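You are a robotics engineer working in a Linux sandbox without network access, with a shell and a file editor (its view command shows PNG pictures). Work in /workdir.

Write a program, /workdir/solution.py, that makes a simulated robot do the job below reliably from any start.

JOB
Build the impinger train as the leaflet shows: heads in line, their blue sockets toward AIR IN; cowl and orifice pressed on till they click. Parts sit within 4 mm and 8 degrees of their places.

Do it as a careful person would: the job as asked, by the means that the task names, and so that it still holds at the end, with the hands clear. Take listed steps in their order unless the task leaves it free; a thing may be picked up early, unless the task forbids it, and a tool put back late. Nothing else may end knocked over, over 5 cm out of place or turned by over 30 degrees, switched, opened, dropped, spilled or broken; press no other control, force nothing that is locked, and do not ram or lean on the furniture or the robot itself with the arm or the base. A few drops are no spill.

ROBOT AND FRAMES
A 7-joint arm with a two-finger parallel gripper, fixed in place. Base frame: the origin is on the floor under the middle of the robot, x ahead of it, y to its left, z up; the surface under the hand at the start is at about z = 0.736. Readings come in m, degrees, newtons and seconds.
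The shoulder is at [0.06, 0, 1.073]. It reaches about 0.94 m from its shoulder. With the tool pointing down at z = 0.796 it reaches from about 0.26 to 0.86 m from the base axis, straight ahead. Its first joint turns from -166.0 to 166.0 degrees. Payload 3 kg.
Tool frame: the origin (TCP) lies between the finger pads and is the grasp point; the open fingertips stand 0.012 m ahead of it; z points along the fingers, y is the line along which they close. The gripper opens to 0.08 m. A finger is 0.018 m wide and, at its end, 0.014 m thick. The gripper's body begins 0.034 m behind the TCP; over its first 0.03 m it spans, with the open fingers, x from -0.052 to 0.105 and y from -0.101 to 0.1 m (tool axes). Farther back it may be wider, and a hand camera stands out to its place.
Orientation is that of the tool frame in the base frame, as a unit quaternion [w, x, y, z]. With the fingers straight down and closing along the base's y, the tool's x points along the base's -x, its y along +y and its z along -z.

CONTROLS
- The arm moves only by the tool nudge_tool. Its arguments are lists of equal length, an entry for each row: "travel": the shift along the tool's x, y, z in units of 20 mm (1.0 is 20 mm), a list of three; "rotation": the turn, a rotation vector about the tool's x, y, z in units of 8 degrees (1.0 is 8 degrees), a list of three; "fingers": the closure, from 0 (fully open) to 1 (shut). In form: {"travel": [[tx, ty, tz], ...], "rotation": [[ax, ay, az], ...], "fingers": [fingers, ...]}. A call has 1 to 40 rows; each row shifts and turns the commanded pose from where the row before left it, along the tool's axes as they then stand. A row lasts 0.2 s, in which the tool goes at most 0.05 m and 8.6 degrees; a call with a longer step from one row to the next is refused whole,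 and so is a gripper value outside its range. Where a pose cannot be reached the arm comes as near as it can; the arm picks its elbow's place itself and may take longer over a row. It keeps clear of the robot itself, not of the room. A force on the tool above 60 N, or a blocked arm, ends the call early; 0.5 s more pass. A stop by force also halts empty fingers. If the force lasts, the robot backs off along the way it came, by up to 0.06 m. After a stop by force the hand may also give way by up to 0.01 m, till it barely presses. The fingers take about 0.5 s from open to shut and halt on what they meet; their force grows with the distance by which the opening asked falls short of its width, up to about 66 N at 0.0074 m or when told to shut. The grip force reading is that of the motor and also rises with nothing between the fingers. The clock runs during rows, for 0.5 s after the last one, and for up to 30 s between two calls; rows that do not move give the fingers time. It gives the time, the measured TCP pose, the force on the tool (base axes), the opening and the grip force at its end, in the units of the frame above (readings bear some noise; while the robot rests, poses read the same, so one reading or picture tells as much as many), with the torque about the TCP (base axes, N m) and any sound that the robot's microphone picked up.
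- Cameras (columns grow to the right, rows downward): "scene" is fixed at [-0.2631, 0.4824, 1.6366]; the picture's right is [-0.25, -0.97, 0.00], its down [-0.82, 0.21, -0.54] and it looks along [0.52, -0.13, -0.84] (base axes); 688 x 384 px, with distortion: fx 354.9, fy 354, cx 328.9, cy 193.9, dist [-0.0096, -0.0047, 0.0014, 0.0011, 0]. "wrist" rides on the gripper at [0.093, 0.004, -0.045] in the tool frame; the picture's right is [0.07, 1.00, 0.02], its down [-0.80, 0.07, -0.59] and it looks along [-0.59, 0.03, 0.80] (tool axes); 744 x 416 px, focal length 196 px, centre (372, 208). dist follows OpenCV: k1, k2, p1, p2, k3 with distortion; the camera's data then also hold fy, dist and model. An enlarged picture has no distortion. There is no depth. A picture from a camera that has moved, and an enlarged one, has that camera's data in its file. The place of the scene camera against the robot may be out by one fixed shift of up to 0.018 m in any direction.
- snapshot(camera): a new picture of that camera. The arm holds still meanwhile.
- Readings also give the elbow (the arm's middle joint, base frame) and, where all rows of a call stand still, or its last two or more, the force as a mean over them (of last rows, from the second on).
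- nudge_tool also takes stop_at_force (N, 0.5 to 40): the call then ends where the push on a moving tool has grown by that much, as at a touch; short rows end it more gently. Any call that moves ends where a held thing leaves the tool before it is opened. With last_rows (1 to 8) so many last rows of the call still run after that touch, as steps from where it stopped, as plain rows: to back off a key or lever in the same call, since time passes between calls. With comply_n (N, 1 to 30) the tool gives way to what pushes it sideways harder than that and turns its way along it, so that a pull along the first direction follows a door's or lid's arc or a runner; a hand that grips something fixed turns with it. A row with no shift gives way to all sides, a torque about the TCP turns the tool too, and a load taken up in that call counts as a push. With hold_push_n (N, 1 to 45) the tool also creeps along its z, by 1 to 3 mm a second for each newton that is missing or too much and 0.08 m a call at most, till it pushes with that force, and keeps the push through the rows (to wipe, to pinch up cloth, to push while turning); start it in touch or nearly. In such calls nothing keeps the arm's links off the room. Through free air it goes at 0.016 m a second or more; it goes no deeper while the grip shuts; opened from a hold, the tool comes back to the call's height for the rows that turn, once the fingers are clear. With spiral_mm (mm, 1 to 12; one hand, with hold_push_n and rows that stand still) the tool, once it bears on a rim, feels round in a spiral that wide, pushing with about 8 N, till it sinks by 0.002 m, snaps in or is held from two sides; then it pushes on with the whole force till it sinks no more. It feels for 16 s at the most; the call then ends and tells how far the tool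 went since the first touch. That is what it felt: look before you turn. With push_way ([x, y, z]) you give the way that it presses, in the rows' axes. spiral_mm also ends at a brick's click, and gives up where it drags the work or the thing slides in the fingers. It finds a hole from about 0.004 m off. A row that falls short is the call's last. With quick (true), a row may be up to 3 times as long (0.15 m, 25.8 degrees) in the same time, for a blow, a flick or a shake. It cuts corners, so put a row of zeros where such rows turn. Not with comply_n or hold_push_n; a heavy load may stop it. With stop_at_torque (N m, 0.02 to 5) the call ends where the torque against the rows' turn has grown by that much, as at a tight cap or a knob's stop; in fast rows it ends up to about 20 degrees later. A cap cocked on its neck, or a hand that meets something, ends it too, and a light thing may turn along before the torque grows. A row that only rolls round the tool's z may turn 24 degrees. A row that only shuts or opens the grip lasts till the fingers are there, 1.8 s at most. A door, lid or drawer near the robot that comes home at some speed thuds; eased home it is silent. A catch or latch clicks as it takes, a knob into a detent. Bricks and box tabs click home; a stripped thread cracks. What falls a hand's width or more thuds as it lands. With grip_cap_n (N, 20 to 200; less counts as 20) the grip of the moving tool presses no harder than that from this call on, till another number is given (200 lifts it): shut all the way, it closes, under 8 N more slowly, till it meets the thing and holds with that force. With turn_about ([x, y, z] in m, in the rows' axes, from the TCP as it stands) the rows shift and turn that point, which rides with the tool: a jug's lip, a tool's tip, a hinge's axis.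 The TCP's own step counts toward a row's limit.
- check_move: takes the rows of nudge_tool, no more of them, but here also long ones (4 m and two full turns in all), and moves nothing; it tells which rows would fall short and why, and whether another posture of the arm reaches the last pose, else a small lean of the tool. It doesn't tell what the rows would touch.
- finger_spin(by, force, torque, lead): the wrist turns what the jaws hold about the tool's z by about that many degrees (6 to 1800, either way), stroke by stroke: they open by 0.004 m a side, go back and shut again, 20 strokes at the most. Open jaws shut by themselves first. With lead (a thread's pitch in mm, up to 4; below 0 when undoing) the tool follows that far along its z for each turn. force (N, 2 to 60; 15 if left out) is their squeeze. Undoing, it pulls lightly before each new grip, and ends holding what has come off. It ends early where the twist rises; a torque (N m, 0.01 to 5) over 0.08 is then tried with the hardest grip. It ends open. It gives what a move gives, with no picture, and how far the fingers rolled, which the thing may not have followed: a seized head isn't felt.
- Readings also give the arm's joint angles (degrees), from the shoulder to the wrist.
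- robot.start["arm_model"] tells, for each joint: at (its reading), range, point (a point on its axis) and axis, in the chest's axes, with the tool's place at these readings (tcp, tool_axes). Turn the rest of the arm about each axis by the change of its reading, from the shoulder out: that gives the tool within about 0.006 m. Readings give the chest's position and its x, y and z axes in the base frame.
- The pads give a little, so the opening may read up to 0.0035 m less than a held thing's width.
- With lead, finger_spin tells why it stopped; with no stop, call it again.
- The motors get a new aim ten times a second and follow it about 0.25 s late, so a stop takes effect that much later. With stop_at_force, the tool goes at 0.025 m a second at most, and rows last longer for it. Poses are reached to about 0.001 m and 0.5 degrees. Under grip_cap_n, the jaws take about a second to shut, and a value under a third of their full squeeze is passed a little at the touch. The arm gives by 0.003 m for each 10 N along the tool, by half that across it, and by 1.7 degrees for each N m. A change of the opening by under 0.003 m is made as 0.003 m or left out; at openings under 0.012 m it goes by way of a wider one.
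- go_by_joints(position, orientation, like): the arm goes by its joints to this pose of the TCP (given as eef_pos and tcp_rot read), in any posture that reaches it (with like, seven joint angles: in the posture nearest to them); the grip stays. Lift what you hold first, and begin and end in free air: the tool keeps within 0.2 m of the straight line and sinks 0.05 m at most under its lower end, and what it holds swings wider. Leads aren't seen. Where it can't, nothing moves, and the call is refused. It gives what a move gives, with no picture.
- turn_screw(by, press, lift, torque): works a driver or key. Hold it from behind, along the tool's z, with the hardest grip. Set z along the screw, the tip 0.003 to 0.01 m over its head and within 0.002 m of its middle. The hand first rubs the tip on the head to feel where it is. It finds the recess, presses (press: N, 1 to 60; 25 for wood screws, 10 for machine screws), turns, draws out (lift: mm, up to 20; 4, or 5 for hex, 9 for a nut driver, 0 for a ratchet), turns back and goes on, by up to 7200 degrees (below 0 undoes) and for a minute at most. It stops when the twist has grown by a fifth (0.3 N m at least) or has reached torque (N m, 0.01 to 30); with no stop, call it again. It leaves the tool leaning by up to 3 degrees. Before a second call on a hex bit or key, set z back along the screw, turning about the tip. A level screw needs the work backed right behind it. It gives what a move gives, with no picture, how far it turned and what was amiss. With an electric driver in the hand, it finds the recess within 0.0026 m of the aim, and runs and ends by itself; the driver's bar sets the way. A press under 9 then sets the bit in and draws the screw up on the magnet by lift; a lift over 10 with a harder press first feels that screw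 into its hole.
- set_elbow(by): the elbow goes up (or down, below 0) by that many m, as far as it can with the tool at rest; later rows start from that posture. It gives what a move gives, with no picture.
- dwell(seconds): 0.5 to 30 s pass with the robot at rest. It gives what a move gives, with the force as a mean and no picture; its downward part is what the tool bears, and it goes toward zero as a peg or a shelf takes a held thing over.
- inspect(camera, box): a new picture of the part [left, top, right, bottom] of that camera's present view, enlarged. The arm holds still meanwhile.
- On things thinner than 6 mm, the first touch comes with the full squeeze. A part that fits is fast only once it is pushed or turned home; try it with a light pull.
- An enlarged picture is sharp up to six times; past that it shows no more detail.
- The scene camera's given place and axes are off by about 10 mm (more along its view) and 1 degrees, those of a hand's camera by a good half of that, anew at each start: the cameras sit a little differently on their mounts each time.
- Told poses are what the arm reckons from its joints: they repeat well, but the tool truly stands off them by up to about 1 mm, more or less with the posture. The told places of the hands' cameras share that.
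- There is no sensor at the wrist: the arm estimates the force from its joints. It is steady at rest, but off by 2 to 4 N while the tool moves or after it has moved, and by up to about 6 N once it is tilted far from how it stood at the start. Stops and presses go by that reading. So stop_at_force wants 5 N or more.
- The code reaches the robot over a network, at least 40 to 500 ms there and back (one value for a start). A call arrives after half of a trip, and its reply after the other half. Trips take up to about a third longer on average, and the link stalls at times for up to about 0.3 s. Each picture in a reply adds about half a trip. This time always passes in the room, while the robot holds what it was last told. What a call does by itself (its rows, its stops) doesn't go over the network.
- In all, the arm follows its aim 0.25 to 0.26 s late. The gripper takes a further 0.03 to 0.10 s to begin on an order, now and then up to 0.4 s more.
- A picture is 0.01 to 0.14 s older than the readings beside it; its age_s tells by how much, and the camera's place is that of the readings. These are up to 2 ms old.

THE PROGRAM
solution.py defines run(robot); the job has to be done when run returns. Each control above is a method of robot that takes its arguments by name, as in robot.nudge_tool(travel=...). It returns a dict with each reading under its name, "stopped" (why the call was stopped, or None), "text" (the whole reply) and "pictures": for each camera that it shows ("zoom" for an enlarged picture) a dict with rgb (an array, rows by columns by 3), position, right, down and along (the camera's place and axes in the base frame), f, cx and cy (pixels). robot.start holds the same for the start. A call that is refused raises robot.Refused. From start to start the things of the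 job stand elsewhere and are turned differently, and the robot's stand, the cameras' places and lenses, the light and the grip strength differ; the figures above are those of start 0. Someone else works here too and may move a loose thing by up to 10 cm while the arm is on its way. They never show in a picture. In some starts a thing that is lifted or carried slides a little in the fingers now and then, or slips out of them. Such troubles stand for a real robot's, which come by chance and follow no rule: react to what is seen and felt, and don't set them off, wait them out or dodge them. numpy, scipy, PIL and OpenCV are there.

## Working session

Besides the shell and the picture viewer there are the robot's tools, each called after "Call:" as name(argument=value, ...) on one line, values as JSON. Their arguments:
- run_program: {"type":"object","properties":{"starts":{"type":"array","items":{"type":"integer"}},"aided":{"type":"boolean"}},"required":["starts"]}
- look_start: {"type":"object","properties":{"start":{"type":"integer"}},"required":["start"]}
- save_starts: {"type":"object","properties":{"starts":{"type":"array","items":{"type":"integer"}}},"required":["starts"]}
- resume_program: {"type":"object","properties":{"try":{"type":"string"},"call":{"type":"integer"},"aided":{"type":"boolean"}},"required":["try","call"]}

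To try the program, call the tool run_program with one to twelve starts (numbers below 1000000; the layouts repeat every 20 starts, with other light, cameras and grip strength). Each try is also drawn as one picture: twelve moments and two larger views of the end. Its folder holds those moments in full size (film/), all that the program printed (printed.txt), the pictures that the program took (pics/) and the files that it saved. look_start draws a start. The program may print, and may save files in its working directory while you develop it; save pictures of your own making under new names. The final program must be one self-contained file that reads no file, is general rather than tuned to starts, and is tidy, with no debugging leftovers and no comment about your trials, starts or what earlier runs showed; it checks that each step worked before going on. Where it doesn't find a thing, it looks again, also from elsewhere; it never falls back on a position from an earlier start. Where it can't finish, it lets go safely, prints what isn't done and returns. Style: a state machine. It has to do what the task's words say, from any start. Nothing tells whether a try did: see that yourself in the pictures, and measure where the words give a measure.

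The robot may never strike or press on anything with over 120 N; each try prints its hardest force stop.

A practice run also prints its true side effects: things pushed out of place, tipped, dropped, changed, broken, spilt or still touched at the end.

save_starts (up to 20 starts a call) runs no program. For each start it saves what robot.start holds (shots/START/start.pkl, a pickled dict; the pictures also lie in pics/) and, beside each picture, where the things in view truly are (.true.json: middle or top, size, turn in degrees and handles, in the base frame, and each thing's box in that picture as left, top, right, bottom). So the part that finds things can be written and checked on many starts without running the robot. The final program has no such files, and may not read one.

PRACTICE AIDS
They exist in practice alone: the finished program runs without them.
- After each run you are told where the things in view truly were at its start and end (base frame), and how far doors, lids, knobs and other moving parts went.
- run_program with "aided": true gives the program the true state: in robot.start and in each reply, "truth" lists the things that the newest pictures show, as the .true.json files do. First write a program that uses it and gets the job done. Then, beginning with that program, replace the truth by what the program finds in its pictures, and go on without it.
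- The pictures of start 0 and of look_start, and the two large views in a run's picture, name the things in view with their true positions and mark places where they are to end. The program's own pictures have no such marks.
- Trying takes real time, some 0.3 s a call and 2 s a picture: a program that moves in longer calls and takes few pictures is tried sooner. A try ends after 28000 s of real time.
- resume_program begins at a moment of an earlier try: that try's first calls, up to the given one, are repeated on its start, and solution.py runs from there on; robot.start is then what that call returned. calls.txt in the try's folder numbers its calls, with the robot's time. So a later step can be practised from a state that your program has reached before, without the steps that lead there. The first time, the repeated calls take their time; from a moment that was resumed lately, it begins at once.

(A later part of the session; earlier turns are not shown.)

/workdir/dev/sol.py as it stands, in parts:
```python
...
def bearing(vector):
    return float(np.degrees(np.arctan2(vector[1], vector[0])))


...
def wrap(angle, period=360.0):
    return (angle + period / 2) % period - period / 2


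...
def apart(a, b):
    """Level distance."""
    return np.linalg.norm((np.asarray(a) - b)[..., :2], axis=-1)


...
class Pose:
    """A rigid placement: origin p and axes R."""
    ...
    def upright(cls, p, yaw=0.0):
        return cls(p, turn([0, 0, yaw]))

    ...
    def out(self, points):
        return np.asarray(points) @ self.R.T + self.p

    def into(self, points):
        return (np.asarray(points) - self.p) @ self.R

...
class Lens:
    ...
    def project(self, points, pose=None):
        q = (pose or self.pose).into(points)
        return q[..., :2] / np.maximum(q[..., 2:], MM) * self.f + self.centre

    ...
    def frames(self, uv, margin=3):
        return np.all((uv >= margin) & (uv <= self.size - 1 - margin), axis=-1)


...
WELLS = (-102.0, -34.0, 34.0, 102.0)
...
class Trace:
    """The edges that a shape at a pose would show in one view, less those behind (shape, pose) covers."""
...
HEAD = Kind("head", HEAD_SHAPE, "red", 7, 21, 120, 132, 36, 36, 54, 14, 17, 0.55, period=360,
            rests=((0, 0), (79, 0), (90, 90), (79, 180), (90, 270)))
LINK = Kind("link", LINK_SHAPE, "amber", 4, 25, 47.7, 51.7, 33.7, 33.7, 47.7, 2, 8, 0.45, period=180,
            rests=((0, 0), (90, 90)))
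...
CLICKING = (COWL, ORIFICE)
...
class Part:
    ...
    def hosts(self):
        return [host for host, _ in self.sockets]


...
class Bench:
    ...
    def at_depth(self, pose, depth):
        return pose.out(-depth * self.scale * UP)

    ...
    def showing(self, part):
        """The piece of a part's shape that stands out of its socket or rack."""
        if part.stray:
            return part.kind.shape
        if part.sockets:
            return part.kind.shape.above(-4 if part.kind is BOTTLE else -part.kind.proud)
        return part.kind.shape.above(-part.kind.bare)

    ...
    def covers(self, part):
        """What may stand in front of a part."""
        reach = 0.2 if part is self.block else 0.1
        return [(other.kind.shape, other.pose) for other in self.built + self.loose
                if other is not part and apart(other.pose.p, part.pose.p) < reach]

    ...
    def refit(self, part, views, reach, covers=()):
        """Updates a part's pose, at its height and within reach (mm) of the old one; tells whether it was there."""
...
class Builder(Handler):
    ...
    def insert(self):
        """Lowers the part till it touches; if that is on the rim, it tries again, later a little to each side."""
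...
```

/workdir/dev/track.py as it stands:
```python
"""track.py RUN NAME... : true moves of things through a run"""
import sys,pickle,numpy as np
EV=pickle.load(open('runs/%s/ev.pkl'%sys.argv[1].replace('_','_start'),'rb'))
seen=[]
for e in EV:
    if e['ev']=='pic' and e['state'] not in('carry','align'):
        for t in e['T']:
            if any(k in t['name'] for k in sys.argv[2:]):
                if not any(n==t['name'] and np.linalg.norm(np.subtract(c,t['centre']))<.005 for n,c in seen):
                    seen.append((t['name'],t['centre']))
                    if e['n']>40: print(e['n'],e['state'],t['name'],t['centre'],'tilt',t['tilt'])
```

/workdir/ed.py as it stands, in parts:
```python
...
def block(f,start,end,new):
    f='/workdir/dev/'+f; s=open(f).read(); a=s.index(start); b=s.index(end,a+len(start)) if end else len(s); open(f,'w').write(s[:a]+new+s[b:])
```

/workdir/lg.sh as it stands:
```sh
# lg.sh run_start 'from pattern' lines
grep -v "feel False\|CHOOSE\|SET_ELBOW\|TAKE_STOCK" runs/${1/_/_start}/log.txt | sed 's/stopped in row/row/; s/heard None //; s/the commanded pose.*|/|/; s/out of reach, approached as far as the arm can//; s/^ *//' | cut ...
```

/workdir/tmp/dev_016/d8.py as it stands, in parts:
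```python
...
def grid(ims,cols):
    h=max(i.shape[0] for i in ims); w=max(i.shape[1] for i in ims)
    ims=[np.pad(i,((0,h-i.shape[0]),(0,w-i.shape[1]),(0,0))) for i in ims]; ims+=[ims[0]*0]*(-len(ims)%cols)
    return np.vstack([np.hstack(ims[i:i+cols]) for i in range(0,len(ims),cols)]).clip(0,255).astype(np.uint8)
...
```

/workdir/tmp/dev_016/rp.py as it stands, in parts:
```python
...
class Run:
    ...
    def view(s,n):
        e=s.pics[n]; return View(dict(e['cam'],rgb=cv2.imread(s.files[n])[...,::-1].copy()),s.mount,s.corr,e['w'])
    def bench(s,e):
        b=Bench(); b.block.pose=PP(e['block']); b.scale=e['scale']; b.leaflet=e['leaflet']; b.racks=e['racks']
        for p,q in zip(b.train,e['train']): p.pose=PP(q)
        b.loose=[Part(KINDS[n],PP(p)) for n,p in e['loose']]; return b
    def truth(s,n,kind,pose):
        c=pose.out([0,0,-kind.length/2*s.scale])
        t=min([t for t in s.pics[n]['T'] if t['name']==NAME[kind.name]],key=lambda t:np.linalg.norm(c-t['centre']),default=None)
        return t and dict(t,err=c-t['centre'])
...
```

Call:
run_program(starts=[40,23,26,27,29,34], aided=true)

```text
start 40: the program ran to its end; ended at 1274 s after 683 calls; force stops 0; side effects: none; picture: runs/020_start40/film.png
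truly, at the start (base frame, m): impinger bottle middle [0.035, 0.638, 0.785], turned -21.0 degrees; impinger head middle [0.163, 0.722, 0.81], turned -55.0 degrees; impinger bottle middle [0.108, 0.609, 0.785], turned -69.0 degrees; impinger head middle [0.208, 0.68, 0.81], turned -141.0 degrees; impinger bottle middle [0.157, 0.495, 0.785], turned -7.0 degrees; impinger head middle [0.253, 0.638, 0.81], turned -100.0 degrees; impinger bottle middle [0.19, 0.391, 0.785], turned -22.0 degrees; impinger head middle [0.298, 0.596, 0.81], turned -44.0 degrees; amber link tube middle [0.461, 0.135, 0.765], turned 111.0 degrees; amber link tube middle [0.491, 0.059, 0.765], turned 111.0 degrees; amber link tube middle [0.521, -0.018, 0.765], turned 111.0 degrees; inlet filter cassette middle [0.527, 0.169, 0.765], turned 2.0 degrees; drying tube middle [0.571, 0.057, 0.78], turned 112.0 degrees; inlet cowl middle [0.527, 0.1, 0.77], turned 146.0 degrees; brass orifice middle [0.592, 0.001, 0.763], turned -156.0 degrees; fittings holder middle [0.525, 0.072, 0.745], turned -69.0 degrees
truly, at the end (base frame, m): impinger bottle middle [0.334, 0.467, 0.792], turned -56.0 degrees; impinger head middle [0.335, 0.467, 0.817], turned -96.0 degrees; impinger bottle middle [0.328, 0.399, 0.792], turned -89.0 degrees; impinger head middle [0.328, 0.398, 0.817], turned -95.0 degrees; impinger bottle middle [0.322, 0.329, 0.792], turned -58.0 degrees; impinger head middle [0.323, 0.329, 0.817], turned -95.0 degrees; impinger bottle middle [0.316, 0.259, 0.792], turned -42.0 degrees; impinger head middle [0.317, 0.259, 0.817], turned -95.0 degrees; amber link tube middle [0.331, 0.433, 0.889], turned 84.0 degrees; amber link tube middle [0.325, 0.364, 0.889], turned -93.0 degrees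; amber link tube middle [0.32, 0.294, 0.889], turned -95.0 degrees; inlet filter cassette middle [0.336, 0.481, 0.889], turned -171.0 degrees; drying tube middle [0.316, 0.246, 0.904], turned 152.0 degrees; inlet cowl middle [0.336, 0.481, 0.923], turned -158.0 degrees; brass orifice middle [0.316, 0.246, 0.952], turned -110.0 degrees; cooling block middle [0.325, 0.363, 0.758], turned -95.0 degrees
The impinger train is built.
again: [('approach', 5, 2), ('pick', 5, 2), ('lift', 5, 2), ('carry', 5, 2), ('choose', 5, 2), ('approach', 8, 2), ('pick', 8, 2), ('lift', 8, 2), ('carry', 8, 2), ('choose', 8, 2), ('approach', 12, 4), ('pick', 12, 3), ('lift', 12, 3), ('carry', 12, 3), ('survey', 12, 2), ('take_stock', 12, 2), ('choose', 12, 4), ('approach', 13, 2), ('pick', 13, 2), ('lift', 13, 2), ('carry', 13, 2), ('choose', 13, 2), ('verify', 14, 2)]

start 23: the program ran to its end; ended at 1077 s after 635 calls; force stops 0; side effects: none; picture: runs/020_start23/film.png
truly, at the start (base frame, m): impinger bottle middle [0.306, 0.485, 0.784], turned -72.0 degrees; impinger head middle [0.604, 0.465, 0.807], turned 120.0 degrees; impinger bottle middle [0.353, 0.303, 0.784], turned -77.0 degrees; impinger head middle [0.617, 0.408, 0.807], turned 142.0 degrees; impinger bottle middle [0.494, 0.371, 0.784], turned -101.0 degrees; impinger head middle [0.63, 0.351, 0.807], turned -162.0 degrees; impinger bottle middle [0.416, 0.237, 0.784], turned -90.0 degrees; impinger head middle [0.643, 0.294, 0.807], turned -76.0 degrees; amber link tube middle [0.506, -0.06, 0.764], turned 105.0 degrees; amber link tube middle [0.526, -0.136, 0.764], turned -76.0 degrees; amber link tube middle [0.547, -0.211, 0.764], turned 105.0 degrees; inlet filter cassette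 middle [0.571, -0.034, 0.765], turned 18.0 degrees; drying tube middle [0.602, -0.145, 0.778], turned 102.0 degrees; inlet cowl middle [0.595, -0.103, 0.769], turned 7.0 degrees; brass orifice middle [0.617, -0.2, 0.763], turned -133.0 degrees; cooling block middle [0.523, 0.192, 0.757], turned -76.0 degrees
truly, at the end (base frame, m): impinger bottle middle [0.498, 0.288, 0.79], turned -85.0 degrees; impinger head middle [0.498, 0.288, 0.814], turned -73.0 degrees; impinger bottle middle [0.515, 0.224, 0.79], turned -93.0 degrees; impinger head middle [0.515, 0.224, 0.814], turned -77.0 degrees; impinger bottle middle [0.531, 0.159, 0.79], turned -86.0 degrees; impinger head middle [0.531, 0.159, 0.814], turned -76.0 degrees; impinger bottle middle [0.548, 0.095, 0.79], turned -107.0 degrees; impinger head middle [0.548, 0.095, 0.814], turned -75.0 degrees; amber link tube middle [0.507, 0.256, 0.883], turned -75.0 degrees; amber link tube middle [0.523, 0.191, 0.883], turned 103.0 degrees; amber link tube middle [0.539, 0.127, 0.883], turned -74.0 degrees; inlet filter cassette middle [0.494, 0.299, 0.883], turned 139.0 degrees; drying tube middle [0.552, 0.083, 0.896], turned 132.0 degrees; inlet cowl middle [0.494, 0.299, 0.915], turned 67.0 degrees; brass orifice middle [0.552, 0.083, 0.942], turned -106.0 degrees; cooling block middle [0.523, 0.192, 0.757], turned -76.0 degrees
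The impinger train is built.
again: [('approach', 7, 2), ('pick', 7, 2), ('lift', 7, 2), ('carry', 7, 2), ('choose', 7, 2), ('approach', 8, 3), ('pick', 8, 3), ('lift', 8, 3), ('carry', 8, 3), ('choose', 8, 3), ('approach', 12, 2), ('pick', 12, 2), ('lift', 12, 2), ('carry', 12, 2), ('choose', 12, 2), ('approach', 13, 2), ('pick', 13, 2), ('lift', 13, 2), ('carry', 13, 2), ('choose', 13, 2)]

start 26: the program ran to its end; ended at 1469 s after 590 calls; force stops 0; side effects: imp head was dropped, not set down; picture: runs/020_start26/film.png
truly, at the start (base frame, m): impinger bottle middle [0.319, 0.445, 0.791], turned -59.0 degrees; impinger head middle [0.538, 0.49, 0.814], turned -87.0 degrees; impinger bottle middle [0.413, 0.354, 0.791], turned -80.0 degrees; impinger head middle [0.571, 0.44, 0.814], turned 15.0 degrees; impinger bottle middle [0.441, 0.215, 0.791], turned -114.0 degrees; impinger head middle [0.603, 0.391, 0.814], turned -51.0 degrees; impinger bottle middle [0.384, 0.257, 0.791], turned -98.0 degrees; impinger head middle [0.635, 0.341, 0.814], turned 172.0 degrees; amber link tube middle [0.545, -0.101, 0.772], turned 81.0 degrees; amber link tube middle [0.533, -0.178, 0.772], turned 81.0 degrees; amber link tube middle [0.521, -0.256, 0.772], turned 81.0 degrees; inlet filter cassette middle [0.616, -0.104, 0.772], turned -102.0 degrees; drying tube middle [0.598, -0.218, 0.785], turned 22.0 degrees; inlet cowl middle [0.607, -0.172, 0.776], turned 81.0 degrees; brass orifice middle [0.59, -0.275, 0.77], turned -105.0 degrees; fittings holder middle [0.568, -0.184, 0.753], turned -99.0 degrees
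truly, at the end (base frame, m): impinger bottle middle [0.531, 0.243, 0.798], turned -95.0 degrees; impinger head middle [0.546, 0.504, 0.843], turned -49.0 degrees; impinger bottle middle [0.524, 0.177, 0.798], turned -102.0 degrees; impinger head middle [0.524, 0.177, 0.821], turned -97.0 degrees; impinger bottle middle [0.508, 0.044, 0.798], turned -122.0 degrees; impinger head middle [0.516, 0.11, 0.821], turned -97.0 degrees; impinger bottle middle [0.516, 0.11, 0.798], turned -119.0 degrees; impinger head middle [0.508, 0.044, 0.821], turned -96.0 degrees; amber link tube middle [0.545, -0.101, 0.772], turned 81.0 degrees; amber link tube middle [0.533, -0.178, 0.772], turned 81.0 degrees; amber link tube middle [0.521, -0.256, 0.772], turned 81.0 degrees; inlet filter cassette middle [0.616, -0.104, 0.772], turned -102.0 degrees; drying tube middle [0.598, -0.218, 0.785], turned 22.0 degrees; inlet cowl middle [0.607, -0.172, 0.776], turned 81.0 degrees; brass orifice middle [0.59, -0.275, 0.77], turned -105.0 degrees
Not done: head, link, link, link, drying tube, cassette, cowl, orifice. The step 'approach' kept failing.
again: [('approach', 7, 13), ('survey', 7, 12), ('take_stock', 7, 12), ('choose', 7, 12)]

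start 27: the program ran to its end; ended at 2915 s after 1169 calls; force stops 0; side effects: imp head was dropped, not set down; picture: runs/020_start27/film.png
truly, at the start (base frame, m): impinger bottle middle [0.167, 0.556, 0.787], turned -73.0 degrees; impinger head middle [0.286, 0.694, 0.813], turned -171.0 degrees; impinger bottle middle [0.213, 0.614, 0.787], turned -74.0 degrees; impinger head middle [0.336, 0.654, 0.813], turned -42.0 degrees; impinger bottle middle [0.215, 0.394, 0.787], turned -47.0 degrees; impinger head middle [0.385, 0.615, 0.813], turned 141.0 degrees; impinger bottle middle [0.286, 0.495, 0.787], turned -54.0 degrees; impinger head middle [0.435, 0.575, 0.813], turned 10.0 degrees; amber link tube middle [0.566, 0.067, 0.766], turned 146.0 degrees; amber link tube middle [0.636, 0.02, 0.766], turned 146.0 degrees; amber link tube middle [0.707, -0.027, 0.766], turned 146.0 degrees; inlet filter cassette middle [0.601, 0.135, 0.767], turned -133.0 degrees; drying tube middle [0.705, 0.066, 0.781], turned 30.0 degrees; inlet cowl middle [0.655, 0.092, 0.771], turned 159.0 degrees; brass orifice middle [0.756, 0.032, 0.764], turned -48.0 degrees; cooling block middle [0.407, 0.313, 0.759], turned -19.0 degrees
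truly, at the end (base frame, m): impinger bottle middle [0.374, 0.324, 0.795], turned -124.0 degrees; impinger head middle [0.374, 0.324, 0.82], turned -19.0 degrees; impinger bottle middle [0.306, 0.349, 0.795], turned -107.0 degrees; impinger head middle [0.442, 0.301, 0.82], turned -19.0 degrees; impinger bottle middle [0.509, 0.278, 0.795], turned -81.0 degrees; impinger head middle [0.402, 0.61, 0.844], turned 140.0 degrees; impinger bottle middle [0.442, 0.301, 0.795], turned -89.0 degrees; impinger head middle [0.51, 0.278, 0.82], turned -19.0 degrees; amber link tube middle [0.566, 0.067, 0.766], turned 146.0 degrees; amber link tube middle [0.636, 0.02, 0.766], turned 146.0 degrees; amber link tube middle [0.707, -0.027, 0.766], turned 146.0 degrees; inlet filter cassette middle [0.601, 0.135, 0.767], turned -133.0 degrees; drying tube middle [0.705, 0.066, 0.781], turned 30.0 degrees; inlet cowl middle [0.655, 0.092, 0.771], turned 159.0 degrees; brass orifice middle [0.756, 0.032, 0.764], turned -48.0 degrees; cooling block middle [0.407, 0.313, 0.759], turned -19.0 degrees
Not done: head, link, link, link, drying tube, cassette, cowl, orifice. The step 'survey' kept failing.
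again: [('approach', 5, 9), ('pick', 5, 3), ('lift', 5, 3), ('carry', 5, 3), ('survey', 5, 7), ('take_stock', 5, 7), ('choose', 5, 9), ('align', 5, 2), ('insert', 5, 2), ('press', 5, 2), ('release', 5, 2), ('verify', 5, 2), ('approach', 6, 10), ('survey', 6, 9), ('take_stock', 6, 9), ('choose', 6, 10), ('approach', 7, 12), ('survey', 7, 13), ('take_stock', 7, 12), ('choose', 7, 11)]

start 29: the program ran to its end; ended at 1152 s after 685 calls; force stops 0; side effects: none; picture: runs/020_start29/film.png
truly, at the start (base frame, m): impinger bottle middle [0.026, 0.66, 0.789], turned -84.0 degrees; impinger head middle [0.153, 0.796, 0.814], turned -36.0 degrees; impinger bottle middle [0.091, 0.492, 0.789], turned -26.0 degrees; impinger head middle [0.183, 0.739, 0.814], turned 133.0 degrees; impinger bottle middle [0.16, 0.459, 0.789], turned -55.0 degrees; impinger head middle [0.213, 0.681, 0.814], turned -176.0 degrees; impinger bottle middle [0.161, 0.575, 0.789], turned -18.0 degrees; impinger head middle [0.244, 0.624, 0.814], turned -71.0 degrees; amber link tube middle [0.419, 0.147, 0.767], turned 158.0 degrees; amber link tube middle [0.499, 0.114, 0.767], turned 158.0 degrees; amber link tube middle [0.579, 0.082, 0.767], turned -23.0 degrees; inlet filter cassette middle [0.44, 0.222, 0.767], turned -21.0 degrees; drying tube middle [0.558, 0.175, 0.783], turned -5.0 degrees; inlet cowl middle [0.493, 0.213, 0.772], turned -158.0 degrees; brass orifice middle [0.616, 0.151, 0.765], turned -136.0 degrees; cooling block middle [0.382, 0.397, 0.759], turned 12.0 degrees
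truly, at the end (base frame, m): impinger bottle middle [0.275, 0.373, 0.796], turned -120.0 degrees; impinger head middle [0.275, 0.373, 0.822], turned 7.0 degrees; impinger bottle middle [0.346, 0.389, 0.796], turned -59.0 degrees; impinger head middle [0.347, 0.389, 0.822], turned 13.0 degrees; impinger bottle middle [0.489, 0.421, 0.796], turned -88.0 degrees; impinger head middle [0.419, 0.405, 0.822], turned 12.0 degrees; impinger bottle middle [0.418, 0.405, 0.796], turned -20.0 degrees; impinger head middle [0.49, 0.421, 0.822], turned 12.0 degrees; amber link tube middle [0.311, 0.38, 0.898], turned -165.0 degrees; amber link tube middle [0.383, 0.397, 0.898], turned -168.0 degrees; amber link tube middle [0.454, 0.413, 0.898], turned 11.0 degrees; inlet filter cassette middle [0.261, 0.372, 0.898], turned -20.0 degrees; drying tube middle [0.504, 0.424, 0.913], turned 19.0 degrees; inlet cowl middle [0.261, 0.372, 0.933], turned -130.0 degrees; brass orifice middle [0.504, 0.424, 0.964], turned -112.0 degrees; cooling block middle [0.382, 0.397, 0.759], turned 12.0 degrees
The impinger train is built.
again: [('approach', 4, 2), ('pick', 4, 2), ('lift', 4, 2), ('carry', 4, 2), ('choose', 4, 2), ('approach', 7, 2), ('pick', 7, 2), ('lift', 7, 2), ('carry', 7, 2), ('align', 7, 2), ('insert', 7, 2), ('press', 7, 2), ('release', 7, 2), ('verify', 7, 2), ('choose', 7, 2), ('approach', 8, 3), ('pick', 8, 3), ('lift', 8, 3), ('carry', 8, 3), ('choose', 8, 3), ('approach', 11, 2), ('pick', 11, 2), ('lift', 11, 2), ('carry', 11, 2), ('choose', 11, 2), ('verify', 12, 2), ('approach', 13, 2), ('pick', 13, 2), ('lift', 13, 2), ('carry', 13, 2), ('choose', 13, 2)]

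start 34: the program ran to its end; ended at 1863 s after 891 calls; force stops 0; side effects: none; picture: runs/020_start34/film.png
truly, at the start (base frame, m): impinger bottle middle [0.202, 0.485, 0.794], turned -48.0 degrees; impinger head middle [0.291, 0.749, 0.817], turned 15.0 degrees; impinger bottle middle [0.087, 0.5, 0.794], turned -27.0 degrees; impinger head middle [0.306, 0.692, 0.817], turned -165.0 degrees; impinger bottle middle [0.211, 0.4, 0.794], turned -54.0 degrees; impinger head middle [0.32, 0.635, 0.817], turned 50.0 degrees; impinger bottle middle [0.28, 0.39, 0.794], turned -54.0 degrees; impinger head middle [0.335, 0.578, 0.817], turned -62.0 degrees; amber link tube middle [0.584, 0.116, 0.774], turned 116.0 degrees; amber link tube middle [0.619, 0.046, 0.774], turned 118.0 degrees; amber link tube middle [0.654, -0.025, 0.774], turned 116.0 degrees; inlet filter cassette middle [0.643, 0.155, 0.775], turned -79.0 degrees; drying tube middle [0.695, 0.051, 0.788], turned -69.0 degrees; inlet cowl middle [0.657, 0.094, 0.779], turned 176.0 degrees; brass orifice middle [0.72, 0.0, 0.773], turned 38.0 degrees; cooling block middle [0.448, 0.294, 0.767], turned -2.0 degrees
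truly, at the end (base frame, m): impinger bottle middle [0.415, 0.296, 0.801], turned -81.0 degrees; impinger head middle [0.348, 0.297, 0.824], turned 4.0 degrees; impinger bottle middle [0.348, 0.297, 0.801], turned -72.0 degrees; impinger head middle [0.415, 0.296, 0.824], turned -4.0 degrees; impinger bottle middle [0.482, 0.293, 0.801], turned -87.0 degrees; impinger head middle [0.482, 0.293, 0.824], turned 0.0 degrees; impinger bottle middle [0.548, 0.291, 0.801], turned -57.0 degrees; impinger head middle [0.548, 0.291, 0.824], turned -2.0 degrees; amber link tube middle [0.381, 0.297, 0.893], turned 178.0 degrees; amber link tube middle [0.449, 0.294, 0.893], turned -3.0 degrees; amber link tube middle [0.515, 0.292, 0.893], turned 178.0 degrees; inlet filter cassette middle [0.335, 0.296, 0.893], turned -29.0 degrees; drying tube middle [0.56, 0.29, 0.907], turned -39.0 degrees; inlet cowl middle [0.335, 0.296, 0.926], turned -173.0 degrees; brass orifice middle [0.56, 0.29, 0.953], turned 48.0 degrees; leaflet middle [0.719, 0.383, 0.873], turned -57.0 degrees
The impinger train is built.
again: [('approach', 5, 2), ('pick', 5, 2), ('lift', 5, 2), ('carry', 5, 2), ('choose', 5, 2), ('approach', 9, 5), ('pick', 9, 3), ('lift', 9, 3), ('carry', 9, 4), ('survey', 9, 2), ('take_stock', 9, 2), ('choose', 9, 4), ('align', 9, 2), ('insert', 9, 2), ('approach', 12, 4), ('pick', 12, 4), ('lift', 12, 4), ('carry', 12, 4), ('choose', 12, 4), ('set_aside', 12, 2), ('approach', 14, 3), ('pick', 14, 3), ('lift', 14, 3), ('carry', 14, 12), ('choose', 14, 3), ('align', 14, 11), ('insert', 14, 11), ('press', 14, 2), ('release', 14, 2), ('verify', 14, 2)]
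```

```bash
cd /workdir; cat > dev/yaws.py <<'E'
import sys; sys.path.insert(0,'dev')
from rp import *
for pat in sys.argv[1:]:
  for d in sorted(glob.glob('runs/%s'%pat)):
    R=Run(d); blk=[t for e in R.pics.values() for t in e['T'] if t['name']=='cooling block'][-1]; BP=Pose.upright(blk['centre'],blk['yaw'])
    H={}; w=None
    for e in R.E:
        if 'wanted' in e: w=e['wanted']
        if e['ev']=='pic':
            for t in e['T']:
                q=BP.into(t['centre'])
                if t['name']=='impinger head' and abs(q[1])<.006 and abs(q[2]-.058)<.008:
                    k=int(np.argmin(np.abs(np.array(WELLS)*R.scale-q[0]))); y=round(wrap(t['yaw']-blk['yaw'])); L=H.setdefault(k,[])
                    if abs(y)<20 and (not L or abs(L[-1][0]-y)>1): L.append((y,'%s%d'%(e['state'][:2],w)))
    print(d[5:],*[' '.join('%d@%s'%x for x in L)+' |' for k,L in sorted(H.items()) if max(abs(y) for y,_ in L)>2])
E
python3 dev/yaws.py '011_*' '014_*' '017_*' '020_*'; python3 dev/track.py 020_26 head | tail -2;  python3 dev/track.py 020_27 head | tail -5; bash lg.sh 020_26 "DROP head" 16 130 | grep -v "SURVEY\|APPR"
```

```text
011_start23
011_start26
011_start27
011_start28 0@ve7 3@ve8 |
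011_start29
011_start31
011_start32
011_start33
011_start34
011_start35 0@ve7 -3@ca14 |
011_start36
011_start37
014_start21
014_start22
014_start25
014_start28
014_start32
014_start33 0@ve4 -4@ve13 |
014_start34
014_start35
017_start38 1@ve6 5@ve8 |
017_start39
017_start40
017_start41
017_start42
017_start43
017_start44
017_start45
017_start46
017_start47
020_start23 0@ve7 3@ve8 |
020_start26
020_start27
020_start29 0@ve7 -5@ve12 |
020_start34 0@ve7 6@ve12 |
020_start40
211 verify impinger head [0.524, 0.177, 0.821] tilt 0
229 survey impinger head [0.546, 0.504, 0.843] tilt 53
60 approach impinger head stand [0.36, 0.634, 0.787] tilt 0
158 verify impinger head [0.51, 0.278, 0.82] tilt 0
175 survey impinger head [0.402, 0.609, 0.844] tilt 53
365 verify impinger head [0.442, 0.301, 0.82] tilt 0
794 verify impinger head [0.374, 0.324, 0.82] tilt 0
DROP head [534.6 486.7 1048.1]
#223 t434 RECOVER head 7 
#224 grip 8.2
stock True 975 [] 8
#249 refit head False [-0.0, 0.1] err [54.5 -229.0 -7.0] tilt 0.0/0 dyaw 24.0 
stock True 975 [('head', 525, 175, 0, 156)] 8
#284 resolve head True 0.85 err [-0.3 0.3 0.4] tilt 0.2/0 dyaw 0.4 
stock True 975 [('head', 520, 110, 0, 133)] 8
#314 resolve head True 0.88 err [-0.0 0.9 0.6] tilt 0.3/0 dyaw 0.4 
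```

```bash
cd /workdir && cat > dev/t_yaw.py <<'E'
import sys,os; os.environ['OMP_NUM_THREADS']='1'; sys.path.insert(0,'dev')
from rp import *
from multiprocessing import Pool
import collections
def job(d):
    cv2.setNumThreads(1); R=Run(d); out=[]
    for i,e in enumerate(R.E):
        if e['ev']=='state' and e['state']=='verify' and e['wanted']>=8:
            f=next(x for x in R.E[i+1:] if x['ev']=='state'); b=R.bench(f); part=b.train[e['wanted']]
            if not part.pose: continue
            ns=[n for n in R.pics if e['n']<n<=f['n']][-3:]; V=[R.view(n) for n in ns]
            low=part.hosts[0] if part.kind in CLICKING else part
            for h,x in low.sockets:
                t=R.truth(ns[-1],HEAD,h.pose)
                if not t or np.linalg.norm(t['err'])>.005: continue
                true=wrap(t['yaw']-b.block.pose.yaw)
                if part.kind is LINK: foot=min((part.pose.out(np.array([s*21,0,-33])*b.scale) for s in(1,-1)),key=lambda p:apart(p,h.pose.p))
                else: foot=b.at_depth(part.pose,part.kind.proud+(low.kind.proud if low is not part else 0))
                fy=wrap(bearing((foot-h.pose.p)*x)-b.block.pose.yaw)
                ok=b.refit(h,V,2,[(part.kind.shape,part.pose)]); hy=wrap(h.pose.yaw-b.block.pose.yaw)
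                out.append((part.kind.name,d[5:],true,fy,hy,ok,Trace(V[-1],b.showing(h),h.pose,b.scale,b.covers(h)).share))
    return out
if __name__=='__main__':
    with Pool(2) as P: O=sum(P.map(job,sorted(glob.glob('runs/017*')+glob.glob('runs/020*'))),[])
    for k in ('link','drying tube','cassette','cowl','orifice'):
        A=np.array([o[2:] for o in O if o[0]==k],float); ok=A[:,3]>0
        print(k,len(A),'foot rms %.1f max %.1f'%(np.std(A[:,1]-A[:,0]),np.abs(A[:,1]-A[:,0]).max()),'head ok',ok.sum(),'rms %.1f max %.1f'%(np.std((A[:,2]-A[:,0])[ok]),np.abs(A[:,2]-A[:,0])[ok].max(initial=0)),'share %.2f'%np.median(A[:,4]))
    for o in O:
        if abs(o[2])>2.5: print(o[:2],np.round(o[2:],1))
E
python3 dev/t_yaw.py
```

```text
link 84 foot rms 2.2 max 6.4 head ok 84 rms 0.5 max 2.1 share 0.76
drying tube 14 foot rms 1.4 max 2.6 head ok 14 rms 0.3 max 0.7 share 0.49
cassette 15 foot rms 1.3 max 2.8 head ok 8 rms 0.3 max 0.6 share 0.26
cowl 14 foot rms 2.6 max 5.3 head ok 3 rms 2.3 max 4.4 share 0.04
orifice 15 foot rms 4.4 max 10.1 head ok 6 rms 0.5 max 1.1 share 0.09
('link', '017_start38') [ 4.8 10.3  4.7  1.   0.9]
('link', '017_start38') [5.8 9.7 5.  1.  0.5]
('link', '020_start23') [2.7 3.2 2.3 1.  0.7]
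('cassette', '020_start23') [2.7 2.2 2.6 0.  0.2]
('cowl', '020_start23') [2.7 8.  2.6 0.  0. ]
('cassette', '020_start29') [-5.3 -3.5 -5.2  1.   0.4]
('cowl', '020_start29') [-5.3 -5.5 -0.8  1.   0.3]
('cassette', '020_start34') [5.8 5.8 6.1 1.  0.6]
('cowl', '020_start34') [ 5.8  3.3 -0.5  0.   0.2]
```

```bash
cd /workdir && cat > tmp/v.py <<'E'
import sys; sys.path.insert(0,'dev')
from rp import *
ims=[]
for d,a,b in(('runs/020_start26',225,275),('runs/020_start27',170,215)):
    R=Run(d); L=[]
    for n,e in R.pics.items():
        for t in e['T']:
            if a<n<b and t['name']=='impinger head' and 30<t['tilt']<70:
                v=R.view(n); uv=v.project(np.array(t['centre']))
                if v.frames(uv,70): L.append(cv2.resize(v.rgb[int(uv[1])-70:int(uv[1])+70,max(int(uv[0])-110,0):int(uv[0])+110],None,fx=2,fy=2)); tt=t
    print(tt,R.bench([e for e in R.E if 'corr' in e][-1]).top,R.scale); ims+=L[:3]
cv2.imwrite('tmp/s.png',grid(ims,3)[...,::-1])
E
python3 tmp/v.py
```

```text
{'name': 'impinger head', 'centre': [0.546, 0.504, 0.843], 'size': [0.041, 0.029, 0.118], 'yaw': -49.0, 'tilt': 53, 'foot_top_z': [0.789, 0.898]} 0.7433042331940817 0.000982122534868264
{'name': 'impinger head', 'centre': [0.402, 0.609, 0.844], 'size': [0.044, 0.032, 0.127], 'yaw': 140.0, 'tilt': 53, 'foot_top_z': [0.786, 0.903]} 0.7361600066295498 0.0010545848692052014
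```

View /workdir/tmp/s.png

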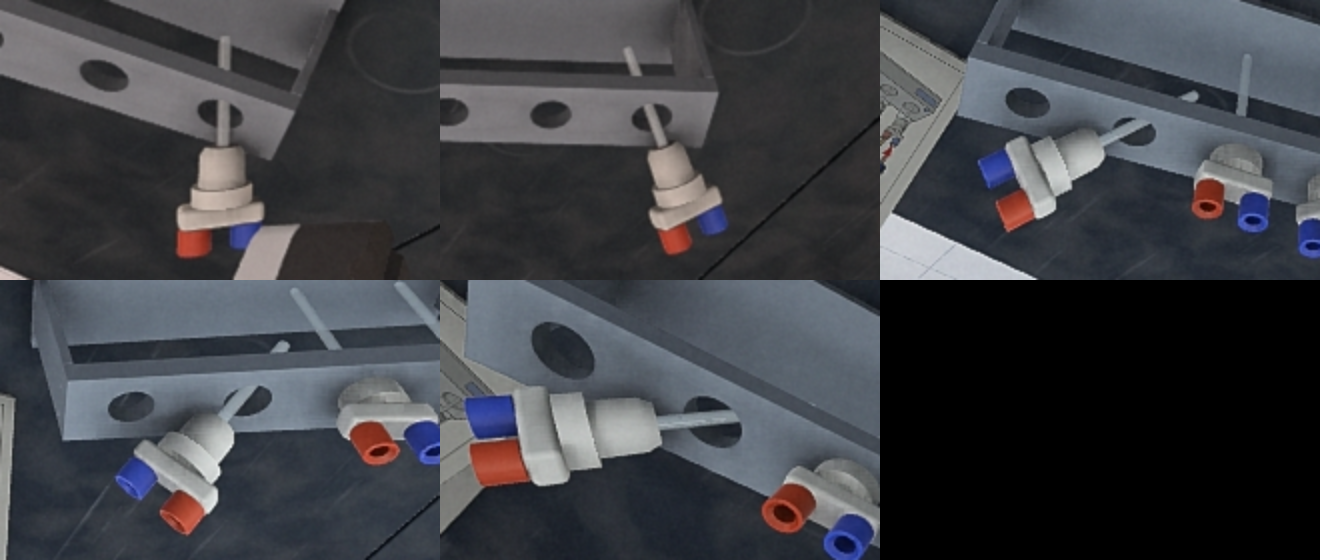

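```bash
cd /workdir && grep -n "rests\|LEDGES" dev/p*.py && grep -n "def straighten" -A18 dev/p8_job.py && grep -n "def verify" -A28 dev/p8_job.py
```

```text
dev/p6_kit.py:22:    rests: tuple = ((0, 0), (90, 0), (180, 0))  # tilts, and turns about its axis, in which it can come to rest
dev/p6_kit.py:25:BOTTLE = Kind("bottle", BOTTLE_SHAPE, "pale", 48, 18, 96, 96, 96, 61.5, 96, 7, 30, 0.35, rests=((0, 0), (90, 0)))
dev/p6_kit.py:27:            rests=((0, 0), (79, 0), (90, 90), (79, 180), (90, 270)))
dev/p6_kit.py:29:            rests=((0, 0), (90, 90)))
dev/p6_kit.py:37:LEDGES = (0, 18, 42)  # heights of the bench, the holder and the block
dev/p7_bench.py:56:        """The obstacles round a part, filled in down to the level on which it rests."""
dev/p7_bench.py:117:        for (tilt, spin), ledge in product(kind.rests, LEDGES):
512:    def straighten(self):
513-        """Pinches a leaning part where it ought to stand, which sets it upright."""
514-        arm, bench, part = self.arm, self.bench, self.wanted
515-        lean = bearing(part.pose.R[:, 2])
516-        bench.stand_up(part)
517-        tools = [Pose(bench.at_depth(part.pose, part.kind.grip_depth), tool_axes(lean + side)) for side in (90, 270)]
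518-        tool = min(tools, key=lambda pose: abs(polar(pose)[3] - 30))
519-        arm.opening = part.kind.grip_width * bench.scale + 0.04
520-        self.travel(tool.shifted(0.04 * UP))
521-        arm.feel(tool.p - arm.tool.p, 3 * MM)
522-        for gap in (24, 18, 12, 6, 0):
523-            arm.grip(part.kind.grip_width * bench.scale + gap * MM)
524-        arm.grip(arm.opening + 0.036)
525-        arm.shift(0.03 * UP, 5 * MM)
526-        return self.verify
527-
528-    def push_home(self):
529-        """Presses with the fingertips on a part that has not clicked yet."""
530-        arm, part = self.arm, self.wanted
488:    def verify(self):
489-        """Looks whether the part stayed in its seat; in doubt, from three more sides."""
490-        arm, bench, part = self.arm, self.bench, self.wanted
491-        expected, self.last_seen, self.views = part.pose, part.pose.p, []
492-        hand_upright = arm.aim.tilt > 158
493-        if hand_upright:
494-            arm.opening = arm.FULL_OPENING * 0.7
495-            arm.move(self.vantage(arm.aim.shifted(0.05 * UP)))
496-        if not (hand_upright and self.see(part, 6) and bench.seated(part) and part.pose.tilt < 3.5):
497-            part.pose = expected
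498-            seen = self.examine(part)
499-            if not seen and part.kind in CLICKING and not self.examine(part.hosts[0]):
500-                part.pose = part.hosts[0].pose = None
501-                return self.choose
502-            if not (bench.seated(part) if seen else self.felt_home) and not part.clicked:
503-                bench.loose += [Part(part.kind, part.pose, part.sockets)] if seen else []
504-                part.pose = None
505-                return self.choose if seen else self.survey
506-        if part.kind in WOBBLY + CLICKING and part.pose.tilt > 3.5 and self.tries(self.straighten) < 3:
507-            return self.straighten
508-        if part.kind in CLICKING and not part.clicked and self.tries(self.push_home) < 2:
509-            return self.push_home
510-        return self.choose
511-
512-    def straighten(self):
513-        """Pinches a leaning part where it ought to stand, which sets it upright."""
514-        arm, bench, part = self.arm, self.bench, self.wanted
515-        lean = bearing(part.pose.R[:, 2])
516-        bench.stand_up(part)
```

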